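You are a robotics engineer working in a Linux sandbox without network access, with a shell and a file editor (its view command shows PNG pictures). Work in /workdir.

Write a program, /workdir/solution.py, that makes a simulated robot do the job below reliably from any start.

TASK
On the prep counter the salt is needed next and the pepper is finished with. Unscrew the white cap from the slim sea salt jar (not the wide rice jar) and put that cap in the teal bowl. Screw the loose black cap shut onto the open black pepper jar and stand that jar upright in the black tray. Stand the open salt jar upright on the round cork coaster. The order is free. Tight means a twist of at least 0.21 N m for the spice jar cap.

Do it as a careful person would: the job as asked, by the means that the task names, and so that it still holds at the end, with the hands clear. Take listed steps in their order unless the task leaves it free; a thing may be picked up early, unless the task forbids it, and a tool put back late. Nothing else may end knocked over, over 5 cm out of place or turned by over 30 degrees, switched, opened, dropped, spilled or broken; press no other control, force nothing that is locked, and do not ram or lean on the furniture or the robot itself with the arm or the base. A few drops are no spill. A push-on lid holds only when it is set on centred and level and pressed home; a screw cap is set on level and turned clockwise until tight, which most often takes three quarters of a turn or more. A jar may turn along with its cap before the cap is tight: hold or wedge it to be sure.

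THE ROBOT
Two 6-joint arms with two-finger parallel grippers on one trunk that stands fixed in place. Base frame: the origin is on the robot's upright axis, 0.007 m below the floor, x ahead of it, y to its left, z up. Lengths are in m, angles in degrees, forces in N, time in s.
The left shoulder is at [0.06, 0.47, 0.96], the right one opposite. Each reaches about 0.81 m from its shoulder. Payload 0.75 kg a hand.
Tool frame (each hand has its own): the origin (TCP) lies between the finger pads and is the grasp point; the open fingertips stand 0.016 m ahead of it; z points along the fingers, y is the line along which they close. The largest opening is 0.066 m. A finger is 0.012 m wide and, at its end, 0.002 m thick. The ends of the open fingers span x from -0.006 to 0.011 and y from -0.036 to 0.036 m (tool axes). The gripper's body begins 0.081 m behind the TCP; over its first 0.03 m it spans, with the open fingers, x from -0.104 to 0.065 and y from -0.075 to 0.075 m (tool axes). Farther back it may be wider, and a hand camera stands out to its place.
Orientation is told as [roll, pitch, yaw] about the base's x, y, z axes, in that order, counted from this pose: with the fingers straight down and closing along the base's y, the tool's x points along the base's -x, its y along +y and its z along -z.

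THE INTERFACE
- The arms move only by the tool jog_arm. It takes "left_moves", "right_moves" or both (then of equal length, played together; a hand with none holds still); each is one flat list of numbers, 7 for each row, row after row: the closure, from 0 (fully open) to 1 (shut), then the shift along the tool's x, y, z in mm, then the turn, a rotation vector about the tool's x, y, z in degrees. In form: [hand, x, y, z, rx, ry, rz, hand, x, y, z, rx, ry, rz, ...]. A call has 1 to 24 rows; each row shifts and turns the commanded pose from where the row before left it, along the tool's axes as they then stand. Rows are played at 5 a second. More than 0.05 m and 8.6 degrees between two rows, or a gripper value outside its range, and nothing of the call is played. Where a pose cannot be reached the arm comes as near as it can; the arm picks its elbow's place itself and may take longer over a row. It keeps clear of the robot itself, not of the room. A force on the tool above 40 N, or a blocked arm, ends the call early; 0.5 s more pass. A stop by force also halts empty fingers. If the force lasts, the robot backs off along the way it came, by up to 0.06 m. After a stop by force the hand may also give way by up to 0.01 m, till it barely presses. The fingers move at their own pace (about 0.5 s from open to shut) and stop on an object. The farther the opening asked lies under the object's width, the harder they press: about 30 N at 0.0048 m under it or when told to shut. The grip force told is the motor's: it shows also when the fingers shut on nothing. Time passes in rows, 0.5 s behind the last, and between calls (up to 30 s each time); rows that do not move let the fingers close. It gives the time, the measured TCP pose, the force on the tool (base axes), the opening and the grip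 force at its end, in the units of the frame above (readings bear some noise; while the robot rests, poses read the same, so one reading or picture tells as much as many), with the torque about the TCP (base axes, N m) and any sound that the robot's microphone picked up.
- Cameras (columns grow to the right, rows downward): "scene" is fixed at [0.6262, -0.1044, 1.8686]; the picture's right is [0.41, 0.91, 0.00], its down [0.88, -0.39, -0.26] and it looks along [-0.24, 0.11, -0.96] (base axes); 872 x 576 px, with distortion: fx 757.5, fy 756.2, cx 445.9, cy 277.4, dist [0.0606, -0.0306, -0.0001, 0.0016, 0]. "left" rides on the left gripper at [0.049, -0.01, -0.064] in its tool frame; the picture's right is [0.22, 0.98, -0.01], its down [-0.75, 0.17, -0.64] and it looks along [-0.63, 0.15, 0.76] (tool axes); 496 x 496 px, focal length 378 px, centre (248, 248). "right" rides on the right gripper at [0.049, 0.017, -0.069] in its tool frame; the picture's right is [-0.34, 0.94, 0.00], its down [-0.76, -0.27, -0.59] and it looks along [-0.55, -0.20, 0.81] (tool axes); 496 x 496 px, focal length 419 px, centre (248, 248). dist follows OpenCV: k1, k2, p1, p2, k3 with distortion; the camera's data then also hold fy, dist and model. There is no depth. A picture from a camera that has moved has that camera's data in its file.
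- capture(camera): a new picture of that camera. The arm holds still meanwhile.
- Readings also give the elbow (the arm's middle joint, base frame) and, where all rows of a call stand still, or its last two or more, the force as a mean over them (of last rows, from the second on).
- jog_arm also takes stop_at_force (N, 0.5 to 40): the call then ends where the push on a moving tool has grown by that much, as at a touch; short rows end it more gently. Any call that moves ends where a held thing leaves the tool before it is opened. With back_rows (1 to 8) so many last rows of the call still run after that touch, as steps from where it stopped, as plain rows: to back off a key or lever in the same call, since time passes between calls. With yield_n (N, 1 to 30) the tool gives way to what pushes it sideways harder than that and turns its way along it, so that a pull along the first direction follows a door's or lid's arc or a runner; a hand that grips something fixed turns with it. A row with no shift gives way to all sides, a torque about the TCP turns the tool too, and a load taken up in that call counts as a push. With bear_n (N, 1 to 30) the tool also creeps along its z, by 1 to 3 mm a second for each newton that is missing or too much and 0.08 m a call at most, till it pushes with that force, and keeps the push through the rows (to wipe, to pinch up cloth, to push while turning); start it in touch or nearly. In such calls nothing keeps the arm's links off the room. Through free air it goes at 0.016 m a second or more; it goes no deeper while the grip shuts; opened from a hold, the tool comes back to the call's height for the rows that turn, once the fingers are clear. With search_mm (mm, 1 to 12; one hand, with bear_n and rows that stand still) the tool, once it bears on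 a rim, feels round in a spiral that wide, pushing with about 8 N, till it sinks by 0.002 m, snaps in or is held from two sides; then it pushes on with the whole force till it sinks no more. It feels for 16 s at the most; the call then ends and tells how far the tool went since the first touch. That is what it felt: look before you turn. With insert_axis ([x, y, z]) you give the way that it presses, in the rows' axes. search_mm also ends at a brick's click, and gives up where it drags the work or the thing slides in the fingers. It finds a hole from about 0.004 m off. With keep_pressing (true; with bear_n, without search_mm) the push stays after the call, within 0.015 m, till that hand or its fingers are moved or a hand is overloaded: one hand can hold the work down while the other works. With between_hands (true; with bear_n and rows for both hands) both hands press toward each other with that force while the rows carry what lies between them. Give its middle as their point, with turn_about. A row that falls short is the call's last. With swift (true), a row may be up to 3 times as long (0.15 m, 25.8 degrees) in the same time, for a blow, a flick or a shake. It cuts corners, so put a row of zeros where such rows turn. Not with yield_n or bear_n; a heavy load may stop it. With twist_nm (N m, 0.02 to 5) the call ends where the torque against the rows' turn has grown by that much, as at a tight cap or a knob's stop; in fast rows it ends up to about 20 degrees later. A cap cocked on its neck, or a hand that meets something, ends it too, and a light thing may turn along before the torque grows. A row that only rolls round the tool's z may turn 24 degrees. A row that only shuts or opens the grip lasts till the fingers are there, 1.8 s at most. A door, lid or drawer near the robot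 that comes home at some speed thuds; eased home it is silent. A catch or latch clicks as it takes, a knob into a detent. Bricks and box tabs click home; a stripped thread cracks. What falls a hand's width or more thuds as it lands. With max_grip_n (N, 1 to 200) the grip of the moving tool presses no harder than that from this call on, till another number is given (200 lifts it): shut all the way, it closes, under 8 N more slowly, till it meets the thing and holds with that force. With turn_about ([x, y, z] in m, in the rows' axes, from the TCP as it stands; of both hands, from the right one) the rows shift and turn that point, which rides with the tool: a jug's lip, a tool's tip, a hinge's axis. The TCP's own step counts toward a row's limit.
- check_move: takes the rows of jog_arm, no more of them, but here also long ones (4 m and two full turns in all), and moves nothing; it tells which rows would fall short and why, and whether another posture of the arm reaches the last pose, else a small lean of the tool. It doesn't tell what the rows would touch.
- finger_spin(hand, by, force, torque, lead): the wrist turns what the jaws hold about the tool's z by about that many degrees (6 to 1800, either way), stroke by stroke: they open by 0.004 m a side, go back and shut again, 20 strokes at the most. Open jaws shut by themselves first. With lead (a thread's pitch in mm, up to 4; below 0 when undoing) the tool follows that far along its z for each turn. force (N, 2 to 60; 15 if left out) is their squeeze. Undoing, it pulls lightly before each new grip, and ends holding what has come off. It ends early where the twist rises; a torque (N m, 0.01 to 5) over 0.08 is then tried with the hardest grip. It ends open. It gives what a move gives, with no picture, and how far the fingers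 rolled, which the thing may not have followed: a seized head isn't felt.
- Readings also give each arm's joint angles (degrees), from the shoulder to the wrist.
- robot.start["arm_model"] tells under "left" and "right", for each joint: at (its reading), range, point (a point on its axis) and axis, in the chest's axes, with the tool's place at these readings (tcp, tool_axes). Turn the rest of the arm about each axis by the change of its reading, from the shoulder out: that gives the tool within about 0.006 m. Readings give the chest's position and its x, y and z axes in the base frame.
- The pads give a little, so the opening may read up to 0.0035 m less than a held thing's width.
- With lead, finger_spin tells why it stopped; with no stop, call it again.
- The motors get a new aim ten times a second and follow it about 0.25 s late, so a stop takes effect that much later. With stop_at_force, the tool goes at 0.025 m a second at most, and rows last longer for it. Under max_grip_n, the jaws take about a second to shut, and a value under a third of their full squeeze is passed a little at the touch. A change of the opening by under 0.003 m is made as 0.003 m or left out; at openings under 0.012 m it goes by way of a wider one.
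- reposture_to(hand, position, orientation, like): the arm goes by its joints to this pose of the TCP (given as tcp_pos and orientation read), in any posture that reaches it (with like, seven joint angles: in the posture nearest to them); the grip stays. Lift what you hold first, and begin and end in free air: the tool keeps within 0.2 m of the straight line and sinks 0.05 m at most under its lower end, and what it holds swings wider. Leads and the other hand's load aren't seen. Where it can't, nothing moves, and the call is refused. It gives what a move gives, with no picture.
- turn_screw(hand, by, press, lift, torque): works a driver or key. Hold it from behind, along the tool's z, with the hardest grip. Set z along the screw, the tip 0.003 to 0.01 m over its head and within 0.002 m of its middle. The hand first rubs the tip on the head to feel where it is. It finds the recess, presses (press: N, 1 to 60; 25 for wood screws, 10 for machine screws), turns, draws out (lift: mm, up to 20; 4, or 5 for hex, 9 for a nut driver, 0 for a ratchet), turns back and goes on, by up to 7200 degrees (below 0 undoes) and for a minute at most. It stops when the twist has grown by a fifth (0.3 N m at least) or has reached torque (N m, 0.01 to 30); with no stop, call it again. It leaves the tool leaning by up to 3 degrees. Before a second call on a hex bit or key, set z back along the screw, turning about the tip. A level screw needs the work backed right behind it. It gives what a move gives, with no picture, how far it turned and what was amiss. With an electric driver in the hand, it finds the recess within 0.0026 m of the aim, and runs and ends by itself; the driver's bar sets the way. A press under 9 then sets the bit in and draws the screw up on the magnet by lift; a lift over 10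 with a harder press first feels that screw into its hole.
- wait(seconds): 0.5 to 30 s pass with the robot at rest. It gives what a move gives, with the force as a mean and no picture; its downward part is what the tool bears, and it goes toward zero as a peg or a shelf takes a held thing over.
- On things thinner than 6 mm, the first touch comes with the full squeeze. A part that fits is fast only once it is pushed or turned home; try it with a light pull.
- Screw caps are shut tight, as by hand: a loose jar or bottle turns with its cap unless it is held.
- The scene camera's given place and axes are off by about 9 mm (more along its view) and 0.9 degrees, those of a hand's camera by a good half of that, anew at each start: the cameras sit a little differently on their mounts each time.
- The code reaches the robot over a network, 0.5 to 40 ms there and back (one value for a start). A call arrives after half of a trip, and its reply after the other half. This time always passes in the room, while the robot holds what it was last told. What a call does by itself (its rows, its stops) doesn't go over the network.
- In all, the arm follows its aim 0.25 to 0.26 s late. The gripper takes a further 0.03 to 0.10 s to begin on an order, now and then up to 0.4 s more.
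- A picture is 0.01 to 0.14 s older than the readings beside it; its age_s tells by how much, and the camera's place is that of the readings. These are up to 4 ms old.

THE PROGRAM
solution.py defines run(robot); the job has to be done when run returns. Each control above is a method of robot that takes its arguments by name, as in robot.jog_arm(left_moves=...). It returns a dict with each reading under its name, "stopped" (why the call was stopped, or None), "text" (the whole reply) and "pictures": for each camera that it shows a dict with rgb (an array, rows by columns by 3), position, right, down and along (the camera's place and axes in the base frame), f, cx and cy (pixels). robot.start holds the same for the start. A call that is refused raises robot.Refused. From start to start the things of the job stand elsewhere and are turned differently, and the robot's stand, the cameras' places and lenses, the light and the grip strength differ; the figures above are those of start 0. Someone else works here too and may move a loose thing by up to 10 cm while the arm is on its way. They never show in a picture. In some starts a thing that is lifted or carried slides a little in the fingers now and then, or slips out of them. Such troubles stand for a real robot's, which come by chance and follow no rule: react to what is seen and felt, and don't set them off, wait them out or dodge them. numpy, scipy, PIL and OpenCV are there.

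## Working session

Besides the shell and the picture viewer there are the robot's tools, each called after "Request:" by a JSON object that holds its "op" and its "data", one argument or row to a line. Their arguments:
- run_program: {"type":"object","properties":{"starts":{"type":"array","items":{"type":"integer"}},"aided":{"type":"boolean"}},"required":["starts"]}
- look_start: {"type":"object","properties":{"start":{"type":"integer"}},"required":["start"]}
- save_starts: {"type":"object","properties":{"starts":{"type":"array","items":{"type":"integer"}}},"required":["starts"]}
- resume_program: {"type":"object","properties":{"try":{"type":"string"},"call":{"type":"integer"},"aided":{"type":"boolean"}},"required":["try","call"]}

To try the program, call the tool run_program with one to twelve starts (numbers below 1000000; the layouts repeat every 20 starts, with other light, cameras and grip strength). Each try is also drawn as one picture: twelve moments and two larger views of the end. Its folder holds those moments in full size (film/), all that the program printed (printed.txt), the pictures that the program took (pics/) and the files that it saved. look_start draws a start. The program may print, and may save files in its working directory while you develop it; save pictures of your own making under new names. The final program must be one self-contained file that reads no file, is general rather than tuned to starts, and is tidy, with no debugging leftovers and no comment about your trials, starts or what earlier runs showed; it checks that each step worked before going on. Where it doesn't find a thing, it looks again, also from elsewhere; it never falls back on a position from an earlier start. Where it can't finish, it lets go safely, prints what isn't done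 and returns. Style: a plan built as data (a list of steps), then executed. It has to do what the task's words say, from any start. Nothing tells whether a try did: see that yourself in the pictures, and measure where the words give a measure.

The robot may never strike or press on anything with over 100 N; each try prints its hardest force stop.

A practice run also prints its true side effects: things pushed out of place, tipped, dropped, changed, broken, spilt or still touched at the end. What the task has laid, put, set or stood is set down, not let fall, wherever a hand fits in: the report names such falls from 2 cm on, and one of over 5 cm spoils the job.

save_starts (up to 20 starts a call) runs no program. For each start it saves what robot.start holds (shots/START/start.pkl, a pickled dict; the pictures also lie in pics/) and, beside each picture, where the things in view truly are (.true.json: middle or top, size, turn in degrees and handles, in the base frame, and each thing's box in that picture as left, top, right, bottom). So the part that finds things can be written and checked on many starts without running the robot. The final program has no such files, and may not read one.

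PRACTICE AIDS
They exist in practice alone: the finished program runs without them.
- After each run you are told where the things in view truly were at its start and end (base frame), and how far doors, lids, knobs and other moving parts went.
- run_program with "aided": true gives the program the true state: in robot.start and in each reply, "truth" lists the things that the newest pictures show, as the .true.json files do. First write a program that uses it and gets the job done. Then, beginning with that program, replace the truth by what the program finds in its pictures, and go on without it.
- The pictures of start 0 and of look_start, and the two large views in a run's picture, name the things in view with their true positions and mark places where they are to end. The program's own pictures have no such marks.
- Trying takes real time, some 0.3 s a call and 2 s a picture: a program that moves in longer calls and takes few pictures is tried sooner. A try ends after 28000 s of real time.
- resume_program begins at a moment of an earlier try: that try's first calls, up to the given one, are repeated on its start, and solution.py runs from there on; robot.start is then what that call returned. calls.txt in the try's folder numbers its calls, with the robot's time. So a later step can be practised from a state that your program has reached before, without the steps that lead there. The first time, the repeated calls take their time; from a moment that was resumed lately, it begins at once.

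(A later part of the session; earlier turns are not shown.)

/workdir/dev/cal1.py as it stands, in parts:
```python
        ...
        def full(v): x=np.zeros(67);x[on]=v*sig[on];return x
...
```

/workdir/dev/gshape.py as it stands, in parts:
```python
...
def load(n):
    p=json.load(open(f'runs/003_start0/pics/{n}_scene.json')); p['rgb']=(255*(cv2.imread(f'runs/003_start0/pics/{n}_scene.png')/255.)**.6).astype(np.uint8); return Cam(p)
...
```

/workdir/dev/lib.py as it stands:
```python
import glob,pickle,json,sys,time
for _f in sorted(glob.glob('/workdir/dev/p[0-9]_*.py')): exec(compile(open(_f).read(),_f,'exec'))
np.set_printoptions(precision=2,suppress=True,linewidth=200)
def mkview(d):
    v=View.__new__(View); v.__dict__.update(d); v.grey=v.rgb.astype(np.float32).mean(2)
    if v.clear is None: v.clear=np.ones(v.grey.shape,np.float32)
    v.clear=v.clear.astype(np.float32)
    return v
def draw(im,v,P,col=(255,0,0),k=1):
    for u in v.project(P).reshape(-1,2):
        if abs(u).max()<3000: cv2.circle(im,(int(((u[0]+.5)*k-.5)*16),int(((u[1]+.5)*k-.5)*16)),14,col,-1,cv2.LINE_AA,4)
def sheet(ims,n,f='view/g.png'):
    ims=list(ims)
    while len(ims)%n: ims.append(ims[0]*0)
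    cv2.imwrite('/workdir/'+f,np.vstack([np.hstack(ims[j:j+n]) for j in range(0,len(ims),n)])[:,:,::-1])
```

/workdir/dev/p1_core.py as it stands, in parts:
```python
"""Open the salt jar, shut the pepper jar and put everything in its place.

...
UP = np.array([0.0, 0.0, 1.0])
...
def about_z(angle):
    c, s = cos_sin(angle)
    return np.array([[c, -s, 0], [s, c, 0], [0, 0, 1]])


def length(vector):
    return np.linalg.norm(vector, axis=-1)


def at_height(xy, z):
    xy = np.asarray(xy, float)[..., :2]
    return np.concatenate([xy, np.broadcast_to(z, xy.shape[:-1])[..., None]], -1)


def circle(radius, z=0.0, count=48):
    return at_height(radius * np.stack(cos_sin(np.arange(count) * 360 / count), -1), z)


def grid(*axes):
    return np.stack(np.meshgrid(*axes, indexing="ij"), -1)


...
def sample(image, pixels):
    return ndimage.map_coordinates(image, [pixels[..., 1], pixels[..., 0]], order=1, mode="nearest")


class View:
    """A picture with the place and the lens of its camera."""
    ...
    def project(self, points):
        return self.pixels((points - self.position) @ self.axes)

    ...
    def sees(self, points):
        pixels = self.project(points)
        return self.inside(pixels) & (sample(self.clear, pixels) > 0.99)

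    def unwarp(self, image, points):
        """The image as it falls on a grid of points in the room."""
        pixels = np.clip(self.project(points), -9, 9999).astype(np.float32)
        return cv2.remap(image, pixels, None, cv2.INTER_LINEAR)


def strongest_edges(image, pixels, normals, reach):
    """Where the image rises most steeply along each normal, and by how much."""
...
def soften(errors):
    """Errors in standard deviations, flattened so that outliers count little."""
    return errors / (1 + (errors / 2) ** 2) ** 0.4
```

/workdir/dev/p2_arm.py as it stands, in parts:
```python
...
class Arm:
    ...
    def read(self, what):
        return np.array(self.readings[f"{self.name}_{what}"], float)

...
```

View /workdir/view/g.png

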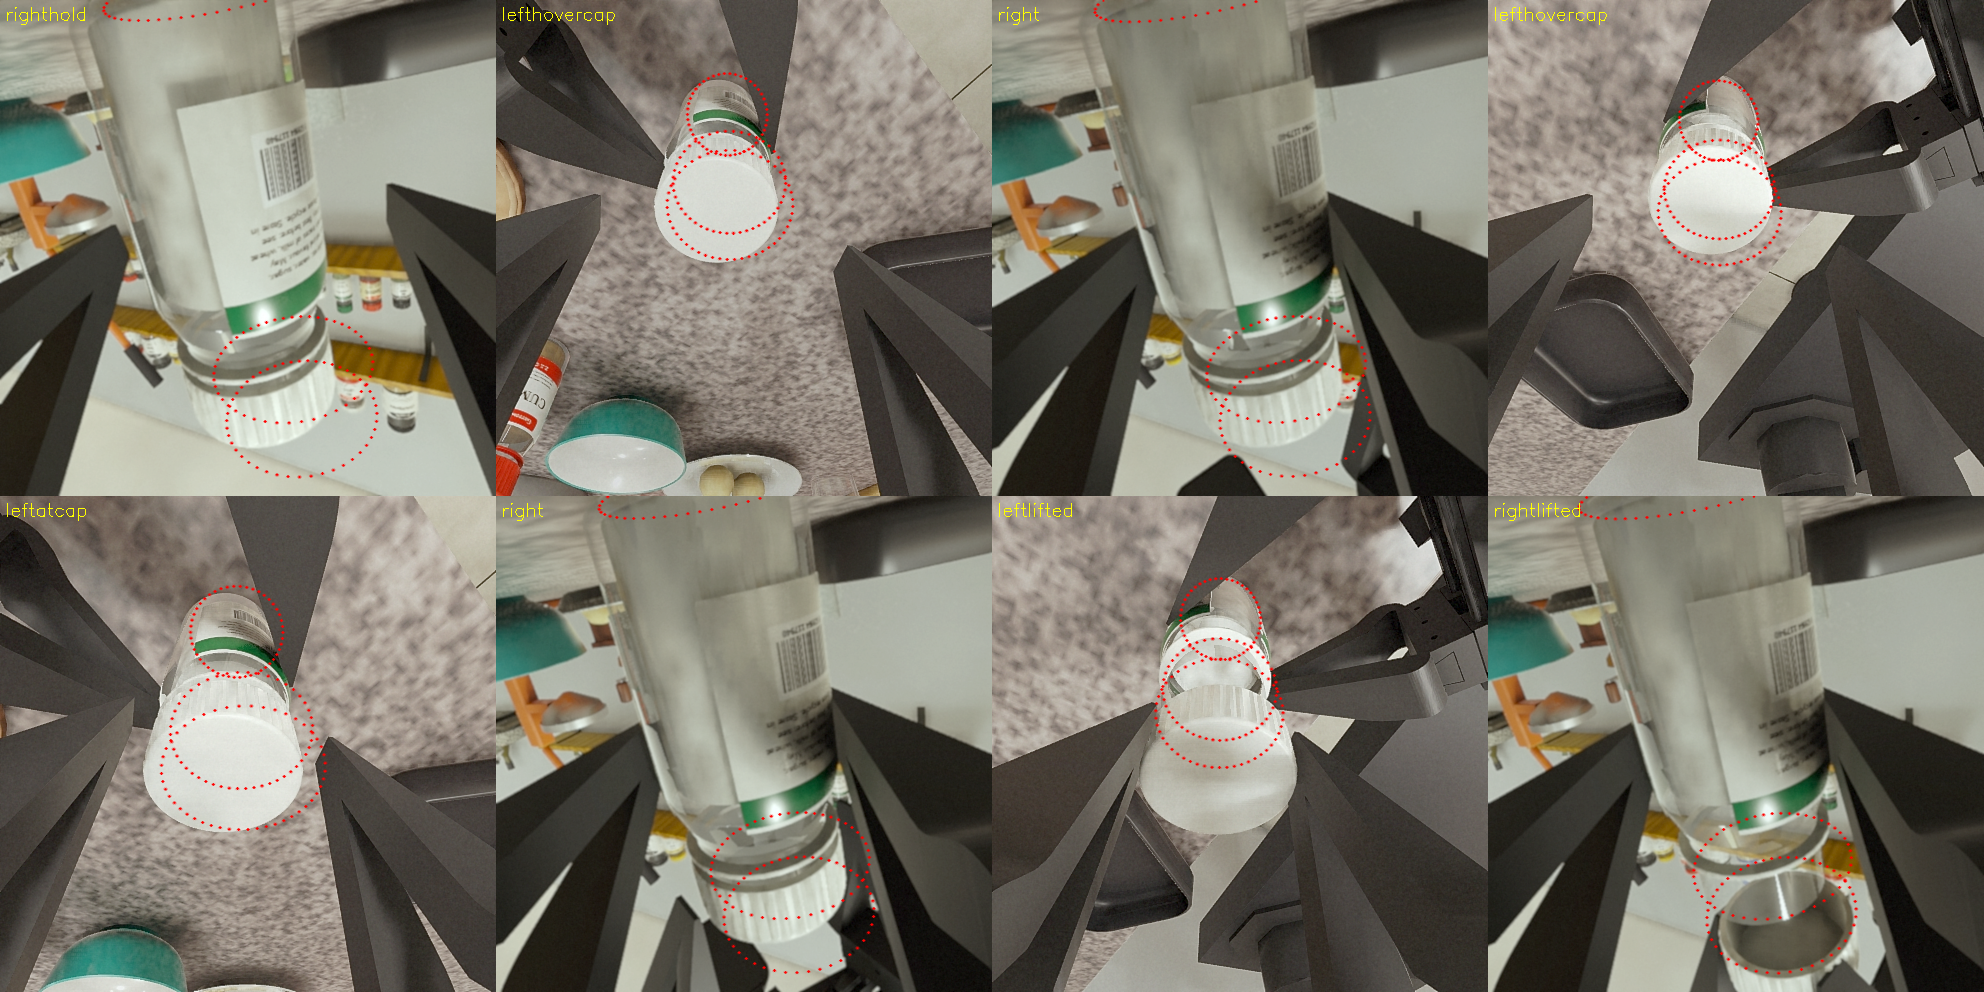

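```bash
cd /workdir; cat > dev/p4_vision.py <<'EOF'
# ---------------------------------------------------------------- finding things

def ramp(value, zero, one):
    return np.clip((value - zero) / (one - zero), 0, 1)


def mean_seen(values):
    """The mean of those samples that are in sight."""
    seen = np.isfinite(values)
    return np.where(seen, values, 0).sum(0) / np.maximum(seen.sum(0), 1)


class Probe:
    """Reads a view all round each cell of a level grid; colours are relative to the counter's."""
    BORDER = 0.115
    COUNTER = grid(np.arange(0.34, 0.58, 0.004), np.arange(-0.45, 0.45, 0.004))

    def __init__(self, view, counter, height, area, cell):
        self.cell, self.pad = cell, int(self.BORDER / cell)
        plane = grid(*[np.arange(low - self.pad * cell, high + self.pad * cell, cell)
                       for low, high in zip(*area)])
        self.cells = plane[self.pad:-self.pad, self.pad:-self.pad]
        shown = at_height(self.COUNTER, counter)
        colours = view.unwarp(view.rgb, shown)[view.sees(shown)]
        if len(colours) < 200:
            colours = view.rgb[view.clear > 0.5]
        colours = colours[np.argsort(colours.sum(1))[len(colours) // 3:]]
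        points = at_height(plane, counter + height)
        flat = (view.unwarp(view.rgb, points) + np.float32(4)) / (np.median(colours, 0) + 4).astype(np.float32)
        flat[~view.sees(points)] = np.nan
        self.light = flat.mean(2)
        self.red = np.log(flat[..., 0] / flat[..., 1])
        self.yellow = np.log(flat[..., 1] / flat[..., 2])
        self.in_sight = 1.0

    def at(self, layer, offsets):
        rows, columns = self.cells.shape[:2]
        corners = np.round(offsets[:, :2] / self.cell).astype(int) + self.pad
        values = np.stack([layer[i:i + rows, j:j + columns] for i, j in corners])
        self.in_sight = np.isfinite(values).mean(0)
        return values

    def rings(self, layer, *radii):
        return self.at(layer, np.concatenate([circle(radius, count=24) for radius in radii]))

    def disc(self, radius):
        """Brightness of a disc, its unevenness, and its surroundings' brightness relative to it."""
        inner = self.rings(self.light, 0.25 * radius, 0.55 * radius, 0.8 * radius)
        level = mean_seen(inner) + 1e-3
        return level, mean_seen(abs(inner - level)), self.rings(self.light, radius + 0.004) / level

    def patch(self, layer, radius):
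        """How well a disc is filled with a colour that ends at its edge."""
        inner = mean_seen(self.rings(layer, 0.3 * radius, 0.6 * radius, 0.88 * radius))
        return inner * (1 - mean_seen(self.rings(layer, 1.1 * radius + 0.002)))


def white_disc(probe, radius):
    tint = np.hypot(*[mean_seen(probe.rings(layer, radius / 2)) for layer in (probe.red, probe.yellow)])
    level, uneven, around = probe.disc(radius)
    return (ramp(level, 0.9, 1.1) * ramp(uneven, 0.07, 0.015) * ramp(tint, 0.2, 0.12)
            * mean_seen(ramp(around, 0.98, 0.9)))


def black_disc(probe, radius):
    tint = np.hypot(*[mean_seen(probe.rings(layer, radius / 2)) for layer in (probe.red, probe.yellow)])
    level, uneven, around = probe.disc(radius)
    return (ramp(level, 0.85, 0.65) * ramp(uneven, 0.045, 0.012) * ramp(tint, 0.35, 0.2)
            * mean_seen(ramp(around, 1.1, 1.35)))


def dark_ring(probe, radius):
    ring = np.fmin(probe.rings(probe.light, radius - 0.0025), probe.rings(probe.light, radius - 0.0015))
    inner = probe.rings(probe.light, radius - 0.007, radius - 0.012) / (mean_seen(ring) + 1e-3)
    tint = np.hypot(*[mean_seen(probe.rings(layer, radius - 0.002)) for layer in (probe.red, probe.yellow)])
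    around = probe.rings(probe.light, radius + 0.004) / ring
    return (mean_seen(ramp(ring, 0.8, 0.55)) * ramp(mean_seen(ramp(inner, 1.05, 1.25)), -0.1, 0.25)
            * ramp(tint, 0.35, 0.2) * mean_seen(ramp(around, 1.05, 1.35)))


def coloured_disc(probe, radius):
    return probe.patch(ramp(abs(probe.red), 0.27, 0.36), radius)


def cork_disc(probe, radius):
    return probe.patch(ramp(probe.yellow, 0.1, 0.2) * ramp(probe.red, 0.34, 0.26) * ramp(probe.red, -0.04, 0.02),
                       radius)


def teal_rim(probe, radius):
    inner = mean_seen(ramp(probe.rings(probe.light, 0.6 * radius, 0.75 * radius), 0.7, 0.95))
    rim = np.fmin.reduce([probe.rings(probe.red, radius + step) for step in np.arange(-0.004, 0.0041, 0.001)])
    return inner * mean_seen(ramp(rim, -0.06, -0.16))


def tray_outline(inset, yaw=0.0):
    """Points round the tray's rim, drawn in by `inset`."""
    along, across = np.linspace(-0.055, 0.055, 7), np.linspace(-0.035, 0.035, 5)
    half = np.r_[np.c_[along, np.full(7, 0.055 - inset)], np.c_[np.full(5, 0.075 - inset), across]]
    return at_height(np.r_[half, -half], 0) @ about_z(yaw).T


def black_oblong(probe, _, yaw):
    dark = ramp(probe.light, 0.6, 0.4)
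    inner = mean_seen(probe.at(dark, np.r_[tray_outline(0.005, yaw), circle(0.025, count=8)]))
    return inner * (1 - mean_seen(probe.at(dark, tray_outline(-0.007, yaw))))


@dataclass(frozen=True)
class Kind:
    """What a thing measures, and the mark by which it is known."""
    name: str
    radius: float
    height: float
    mark: object
    mark_radius: float
    mark_height: float


SALT = Kind("salt jar", 0.021, 0.096, white_disc, 0.0195, 0.096)
OPEN_SALT = Kind("open salt jar", 0.021, 0.093, dark_ring, 0.021, 0.078)
WHITE_CAP = Kind("white cap", 0.0195, 0.016, white_disc, 0.0195, 0.016)
PEPPER = Kind("pepper jar", 0.023, 0.103, dark_ring, 0.023, 0.086)
SHUT_PEPPER = Kind("shut pepper jar", 0.023, 0.106, black_disc, 0.021, 0.106)
BLACK_CAP = Kind("black cap", 0.021, 0.018, black_disc, 0.021, 0.018)
COASTER = Kind("coaster", 0.0485, 0.007, cork_disc, 0.0485, 0.007)
BOWL = Kind("bowl", 0.062, 0.054, teal_rim, 0.061, 0.053)
TRAY = Kind("tray", 0.087, 0.03, black_oblong, 0.087, 0.028)
BYSTANDERS = (Kind("rice jar", 0.0465, 0.113, white_disc, 0.0465, 0.113),
              Kind("lentil jar", 0.0465, 0.113, coloured_disc, 0.0465, 0.113),
              Kind("other spice jar", 0.023, 0.106, coloured_disc, 0.021, 0.106))
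WORKTOP = np.array([[0.24, -0.52], [0.82, 0.46]])


@dataclass
class Place:
    """Where a thing stands: the middle of its foot."""
    position: np.ndarray
    yaw: float = 0.0
    score: float = 1.0


def detect(view, counter, kind, area=WORKTOP, floor=0.0, in_sight=0.7, least=0.5):
    """All places in an area at which a view shows a kind of thing, the best first."""
    probe = Probe(view, counter, floor + kind.mark_height, area, 0.0015 if kind.radius < 0.03 else 0.002)
    if kind is TRAY:
        turned = np.stack([kind.mark(probe, kind.mark_radius, yaw) * (probe.in_sight >= in_sight)
                           for yaw in range(0, 180, 5)])
        scores, yaws = turned.max(0), 5.0 * turned.argmax(0)
    else:
        scores = kind.mark(probe, kind.mark_radius) * (probe.in_sight >= in_sight)
        yaws = np.zeros_like(scores)
    places = []
    while scores.max() > least and len(places) < 4:
        best = np.unravel_index(scores.argmax(), scores.shape)
        distance = length(probe.cells - probe.cells[best])
        weights = np.maximum(scores - 0.9 * scores[best], 0) * (distance < kind.radius)
        centre = (probe.cells * weights[..., None]).sum((0, 1)) / weights.sum()
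        places.append(Place(at_height(centre, counter + floor), yaws[best], scores[best]))
        scores[distance < 1.5 * kind.radius] = 0
    return places


def bare_counter(view, counter, cells):
    """Which cells of a grid show nothing but the counter's speckles."""
    probe = Probe(view, counter, 0.0, (cells[0, 0], cells[-1, -1]), 0.002)
    light = np.log(np.nan_to_num(probe.light, nan=1.0))
    grain = abs(cv2.GaussianBlur(light, (0, 0), 0.7) - cv2.medianBlur(light, 5))
    grain = ndimage.median_filter(grain, 9)
    typical = np.median(sample(grain, ((Probe.COUNTER - cells[0, 0]) / probe.cell + probe.pad)[..., ::-1]))
    plain = (np.hypot(probe.red, probe.yellow) < 0.15) & (abs(cv2.blur(light, (5, 5)) + 0.15) < 0.55)
    bare = cv2.blur((plain & (grain > 0.45 * typical)).astype(np.float32), (7, 7))
    return sample(bare, ((cells - cells[0, 0]) / probe.cell + probe.pad)[..., ::-1]) > 0.5


def cap_edges(kind, towards):
    """A cap's outline, from its top's middle, for a camera that lies `towards`.

    Gives points and, for each, the way to its brighter side.
    """
    outward = circle(1.0, count=72)
    facing = outward @ towards > kind.mark_radius
    points = kind.mark_radius * outward
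    if kind.mark is white_disc:
        return points[~facing], -outward[~facing]
    return points - BLACK_CAP.height * facing[:, None] * UP, outward


def ring_edges(kind, _):
    """Both edges of the dark ring at an open jar's shoulder, as in cap_edges."""
    outward = circle(1.0, count=72)
    return np.r_[kind.mark_radius * outward, 0.83 * kind.mark_radius * outward], np.r_[outward, -outward]


def measure(views, kind, foot):
    """Where a thing's foot is, from the edges of its mark in close views; None if they do not fit."""
    edges = ring_edges if kind.mark is dark_ring else cap_edges
    start = foot + kind.mark_height * UP
    spread = np.array([0.01, 0.01, 0.003, 0.02])        # of the place, and of the size as a share
    values = np.zeros(4)
    for reach in (0.003, 0.002, 0.001):
        matches, expected = [], 0
        for view in views:
            centre = start + values[:3]
            points, brighter = edges(kind, view.position - centre)
            where = centre + points * (1 + values[3])
            pixels = view.project(where)
            normals = (view.project(where + 1e-4 * np.cross(UP, brighter)) - pixels)[:, ::-1] * [-1, 1]
            normals /= length(normals)[:, None]
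            scale = view.lens[0, 0] / length(view.position - centre)
            image = np.sqrt(cv2.GaussianBlur(view.grey, (0, 0), 1))
            found, rise = strongest_edges(image, pixels, normals, reach * scale)
            good = view.sees(where) & (rise > 0.2)
            expected += view.sees(where).sum()
            matches.append((view, points[good], found[good], normals[good] / (0.0002 * scale)))

        def errors(trial):
            misses = [((view.project(start + trial[:3] + points * (1 + trial[3])) - found) * normals).sum(1)
                      for view, points, found, normals in matches]
            return np.r_[3 * trial / spread, soften(np.concatenate(misses))]

        values = least_squares(errors, values, x_scale=spread).x
    agreeing = (abs(errors(values)[4:]) < 1.5).sum()
    trace("measure", kind.name, values * 1000, agreeing, expected)
    return foot + values[:3] if agreeing >= max(15, 0.45 * expected) else None


EOF
cat > dev/p0_trace.py <<'EOF'
def trace(*a): print(*a)
EOF
cat > dev/tdet.py <<'EOF'
exec(open('dev/lib.py').read())
ims=[]
for i in map(int,sys.argv[1:]):
    s=pickle.load(open(f'shots/{i}/start.pkl','rb'));T=json.load(open(f'shots/{i}/pics/000_scene.true.json'))['things']; z=T[0]['foot_top_z'][0]
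    v=View(s['pictures']['scene']); out=f'{i:3d}';t0=time.time()
    c=detect(v,z,COASTER,least=.2)[0]; off=c.position[:2]-T[5]['centre'][:2]; v.position[:2]-=off
    for k,j in((SALT,0),(PEPPER,3),(BLACK_CAP,6),(COASTER,5),(BOWL,2),(TRAY,4)):
        P=detect(v,z,k,least=.1); d=[length(p.position[:2]-T[j]['centre'][:2]) for p in P]
        out+=' | %s %.2f %.2f %2.0f'%(k.name[:4],max([p.score for p,e in zip(P,d) if e<.015]+[0]),max([p.score for p,e in zip(P,d) if e>=.015]+[0]),min(d+[.099])*1000)
    for k in BYSTANDERS: out+=' |'+','.join('%.0f'%(p.score*100) for p in detect(v,z,k,least=.35))
    print(out,'%.1fs'%(time.time()-t0))
    cells=grid(np.arange(.2,.8,.004),np.arange(-.6,.6,.004)); b=bare_counter(v,z,cells); im=v.unwarp(v.rgb,at_height(cells,z)); im[b,1]=255; ims.append(im)
sheet(ims,5)
EOF
python3 dev/tdet.py $(seq 0 19)
```

```text
  0 | salt 1.00 0.59  1 | pepp 0.00 0.62 99 | blac 0.90 0.49  2 | coas 1.00 0.38  0 | bowl 1.00 0.14  1 | tray 0.82 0.58  6 |100,42,40,39 |46,43 |100,86 2.8s
  1 | salt 1.00 0.49  2 | pepp 0.00 0.64 99 | blac 0.71 0.56  2 | coas 1.00 0.73  0 | bowl 1.00 0.14  1 | tray 0.88 0.44  4 |100 |46,37,36 |100,100,45,44 2.8s
  2 | salt 1.00 0.58  3 | pepp 0.00 0.67 99 | blac 0.65 0.59  3 | coas 0.93 0.44  0 | bowl 0.99 0.33  5 | tray 0.64 0.50  6 |100 |93,46,42 |100,73,42,41 2.7s
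  3 | salt 1.00 0.60  6 | pepp 0.00 0.64 99 | blac 0.75 0.38  3 | coas 1.00 0.59  0 | bowl 1.00 0.13  8 | tray 0.87 0.55 12 |96 |56,44,44,42 |100,93,50,50 2.8s
  4 | salt 0.00 0.56 99 | pepp 0.00 0.57 99 | blac 0.00 0.77 99 | coas 0.82 0.54  5 | bowl 0.00 1.00 99 | tray 0.00 0.94 99 |100,63,37 |63,50,49,48 |79,67,48,48 2.8s
  5 | salt 1.00 0.64  1 | pepp 0.00 0.54 99 | blac 0.46 0.59  0 | coas 1.00 1.00  0 | bowl 1.00 0.26  2 | tray 0.80 0.48  6 |100,45 |43 |100,100,42 2.6s
  6 | salt 1.00 0.51  2 | pepp 0.00 0.66 99 | blac 0.56 0.66  2 | coas 1.00 0.36  0 | bowl 0.98 0.32  4 | tray 0.67 0.55 10 |100,60,46,41 |67,40 |100,99,49,42 2.7s
  7 | salt 1.00 0.59  5 | pepp 0.00 0.71 99 | blac 0.76 0.42  2 | coas 1.00 0.96  0 | bowl 0.98 0.28  8 | tray 0.79 0.68  9 |95,38,37 |65,43,40,36 |98,87,51,49 2.8s
  8 | salt 1.00 0.53  2 | pepp 0.00 0.62 99 | blac 0.00 0.50 99 | coas 1.00 0.44  0 | bowl 1.00 0.15  2 | tray 0.81 0.47  4 |100,60,51,42 |86,46,46,45 |91,70,68,51 2.7s
  9 | salt 0.98 0.41  6 | pepp 0.58 0.66  2 | blac 0.59 0.38  2 | coas 0.80 0.53  0 | bowl 0.96 0.18  5 | tray 0.81 0.40  4 |99 |53,46,43 |96,69,48,46 2.7s
 10 | salt 1.00 0.44  2 | pepp 0.00 0.56 99 | blac 0.88 0.40  1 | coas 1.00 0.50  0 | bowl 1.00 0.16  2 | tray 0.66 0.45  3 |100 |59,44,37 |100,100,47,47 2.6s
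 11 | salt 1.00 0.53  4 | pepp 0.00 0.51 99 | blac 0.79 0.63  3 | coas 1.00 0.63  0 | bowl 1.00 0.39  4 | tray 0.89 0.67  3 |100,40 |84,42 |100,100,50,36 2.5s
 12 | salt 1.00 0.51  1 | pepp 0.00 0.80 99 | blac 0.77 0.43  1 | coas 1.00 0.93  0 | bowl 0.95 0.28  2 | tray 0.85 0.64  0 |95,58,43,35 |81,48,43 |82,71,49,42 2.7s
 13 | salt 1.00 0.60  2 | pepp 0.00 0.69 99 | blac 0.84 0.43  1 | coas 1.00 0.62  0 | bowl 1.00 0.17  4 | tray 0.69 0.61  6 |100,44 |63,46,44,42 |100,91,52,51 2.9s
 14 | salt 0.98 0.62  3 | pepp 0.00 0.59 99 | blac 0.89 0.56  2 | coas 0.99 0.45  0 | bowl 1.00 0.37  3 | tray 0.92 0.49  2 |100,44 |99,61,57,45 |100,73,49,48 2.7s
 15 | salt 1.00 0.60  1 | pepp 0.76 0.70  6 | blac 0.00 0.46 99 | coas 1.00 0.46  0 | bowl 0.98 0.14  4 | tray 0.66 0.57  2 |100,42 |76,50,45,44 |79,71,49,45 2.8s
 16 | salt 1.00 0.62  2 | pepp 0.83 0.56  2 | blac 0.00 0.55 99 | coas 1.00 0.84  0 | bowl 1.00 0.16  0 | tray 0.79 0.45  3 |76 |60,47,40 |100,100,57,57 2.7s
 17 | salt 1.00 0.50  4 | pepp 0.70 0.54  5 | blac 0.47 0.58  3 | coas 1.00 0.90  0 | bowl 1.00 0.14  4 | tray 0.75 0.49  5 |100,36 |43 |100,100 2.7s
 18 | salt 1.00 0.57  3 | pepp 0.00 0.68 99 | blac 0.00 0.44 99 | coas 0.91 0.66  0 | bowl 0.99 0.30  3 | tray 0.90 0.57  4 |70 |90,58,50,48 |92,71,50,49 2.6s
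 19 | salt 1.00 0.54  4 | pepp 0.00 0.59 99 | blac 0.50 0.40  4 | coas 1.00 0.88  0 | bowl 1.00 0.37  3 | tray 0.89 0.49  3 |100,58,45 |82,42,36 |100,99,50,49 2.7s
```

View /workdir/view/g.png

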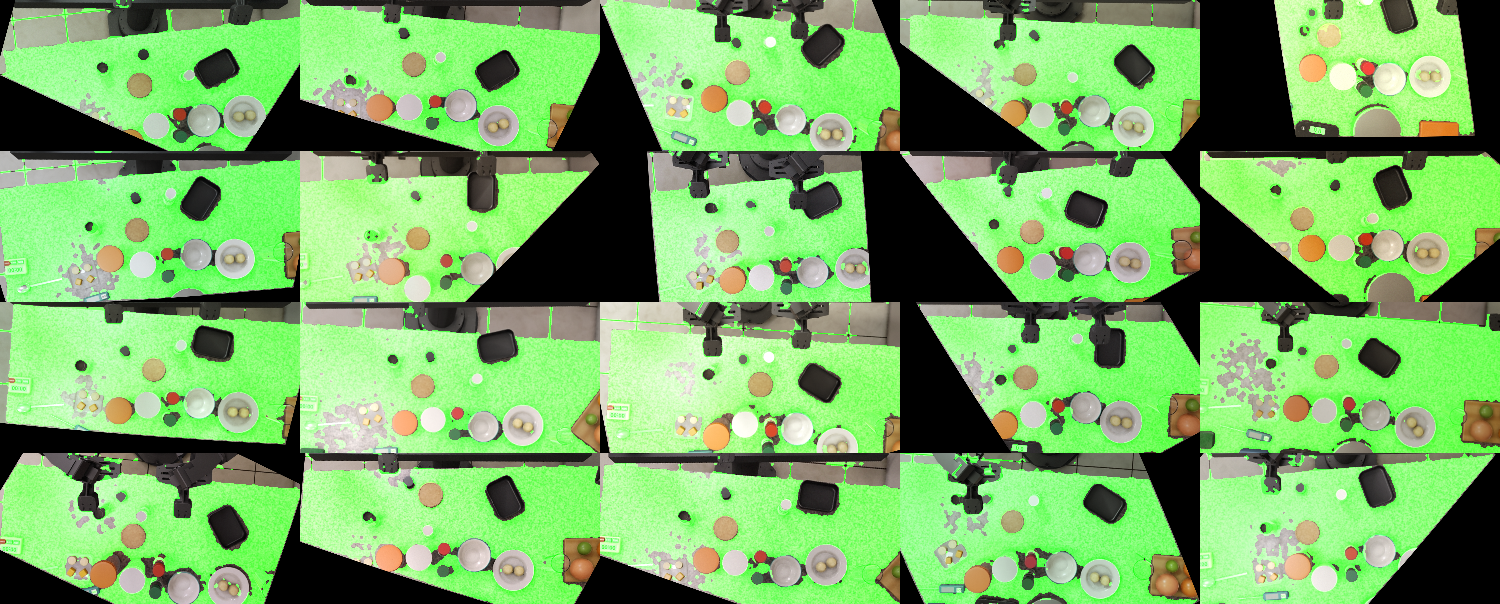

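```bash
cd /workdir && ls dev runs && cat dev/p0_trace.py dev/p1_core.py
```

```text
dev:
base0.py
base1.py
cal1.py
close.py
fing.pkl
fing0.py
fing1.py
fric.py
gshape.py
lib.py
p0_trace.py
p1_core.py
p2_arm.py
p3_calib.py
p4_vision.py
reg0.py
reg1.py
reg_0.pkl
reg_2.pkl
reg_8.pkl
t.py
tdet.py
x_common.py

runs:
002_start0
003_start0
004_start0
004_start2
004_start8
005_start2
def trace(*a): print(*a)
"""Open the salt jar, shut the pepper jar and put everything in its place.

One hand holds a jar from the side while the other turns its cap from above.
Lengths are in metres and angles in degrees.
"""
from dataclasses import dataclass, replace

import cv2
import numpy as np
from scipy import ndimage
from scipy.optimize import least_squares
from scipy.sparse import coo_matrix, csgraph
from scipy.spatial.transform import Rotation

UP = np.array([0.0, 0.0, 1.0])
ELBOW = np.array([0.0596, 0.0, 0.3])        # seen from the shoulder, upper arm upright
FOREARM = 0.3
WRIST_TO_TCP = 0.1995
FINGERTIP = 0.016
FULL_OPENING = 0.066
JOINT_PLAY = np.array([0.12, 0.62, 0.33, 0.1, 0.22, 0.1])   # friction's share of a joint's lag
COUNTER_GUESS = 0.9                         # where the search for the counter's height begins

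# The three outline edges of a finger near its tip: tool axes, y counted from the pad.
FINGER_EDGES = np.array([[[15.9, 17.9, -20.7], [8.8, 2.5, 14.8]],
                         [[7.3, -0.1, 16.5], [-2.0, -0.2, 16.2]],
                         [[-1.9, 0.0, 14.8], [-14.5, 3.4, -20.7]]]) / 1000


class Setback(Exception):
    """A step did not work out, but may on another try."""


class Impossible(Exception):
    """A step cannot be done."""


# ---------------------------------------------------------------- geometry

def turn(vector):
    return Rotation.from_rotvec(vector, degrees=True).as_matrix()


def turn_vector(matrix):
    return Rotation.from_matrix(matrix).as_rotvec(degrees=True)


def cos_sin(angle):
    return np.cos(np.radians(angle)), np.sin(np.radians(angle))


def about_y(angle):
    c, s = cos_sin(angle)
    return np.array([[c, 0, s], [0, 1, 0], [-s, 0, c]])


def about_z(angle):
    c, s = cos_sin(angle)
    return np.array([[c, -s, 0], [s, c, 0], [0, 0, 1]])


def length(vector):
    return np.linalg.norm(vector, axis=-1)


def at_height(xy, z):
    xy = np.asarray(xy, float)[..., :2]
    return np.concatenate([xy, np.broadcast_to(z, xy.shape[:-1])[..., None]], -1)


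def circle(radius, z=0.0, count=48):
    return at_height(radius * np.stack(cos_sin(np.arange(count) * 360 / count), -1), z)


def grid(*axes):
    return np.stack(np.meshgrid(*axes, indexing="ij"), -1)


# ---------------------------------------------------------------- pictures

def sample(image, pixels):
    return ndimage.map_coordinates(image, [pixels[..., 1], pixels[..., 0]], order=1, mode="nearest")


class View:
    """A picture with the place and the lens of its camera."""

    def __init__(self, picture):
        self.rgb = np.ascontiguousarray(picture["rgb"], np.uint8)
        self.grey = self.rgb.astype(np.float32).mean(2)
        self.position = np.array(picture["position"], float)
        axes = np.c_[picture["right"], picture["down"], picture["along"]]
        self.axes = Rotation.from_matrix(axes).as_matrix()
        self.lens = np.array([[picture["f"], 0, picture["cx"]],
                              [0, picture.get("fy", picture["f"]), picture["cy"]], [0, 0, 1.0]])
        self.distortion = np.array(picture.get("dist", np.zeros(5)), float)
        self.clear = np.ones(self.grey.shape, np.float32)    # 0 where the robot hides the room

    def pixels(self, local):
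        """Pixels of points given in the camera's own axes."""
        depth = np.maximum(local[..., 2], 1e-3)
        x, y = local[..., 0] / depth, local[..., 1] / depth
        if self.distortion.any():
            k1, k2, p1, p2, k3 = self.distortion
            r2 = np.minimum(x * x + y * y, 1.0)
            gain = 1 + r2 * (k1 + r2 * (k2 + r2 * k3))
            x, y = (x * gain + 2 * p1 * x * y + p2 * (r2 + 2 * x * x),
                    y * gain + 2 * p2 * x * y + p1 * (r2 + 2 * y * y))
        return np.stack([x, y], -1) * np.diag(self.lens)[:2] + self.lens[:2, 2]

    def project(self, points):
        return self.pixels((points - self.position) @ self.axes)

    def inside(self, pixels, margin=2):
        size = np.array(self.grey.shape[::-1])
        return ((pixels >= margin) & (pixels < size - 1 - margin)).all(-1)

    def sees(self, points):
        pixels = self.project(points)
        return self.inside(pixels) & (sample(self.clear, pixels) > 0.99)

    def unwarp(self, image, points):
        """The image as it falls on a grid of points in the room."""
        pixels = np.clip(self.project(points), -9, 9999).astype(np.float32)
        return cv2.remap(image, pixels, None, cv2.INTER_LINEAR)


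def strongest_edges(image, pixels, normals, reach):
    """Where the image rises most steeply along each normal, and by how much."""
    steps = np.arange(-reach, reach + 0.01, 0.2)
    along = normals[..., None, :]
    line = pixels[..., None, :] + steps[:, None] * along
    rise = sample(image, line + along) - sample(image, line - along)
    return pixels + steps[rise.argmax(-1)][..., None] * normals, rise.max(-1)


def soften(errors):
    """Errors in standard deviations, flattened so that outliers count little."""
    return errors / (1 + (errors / 2) ** 2) ** 0.4
```

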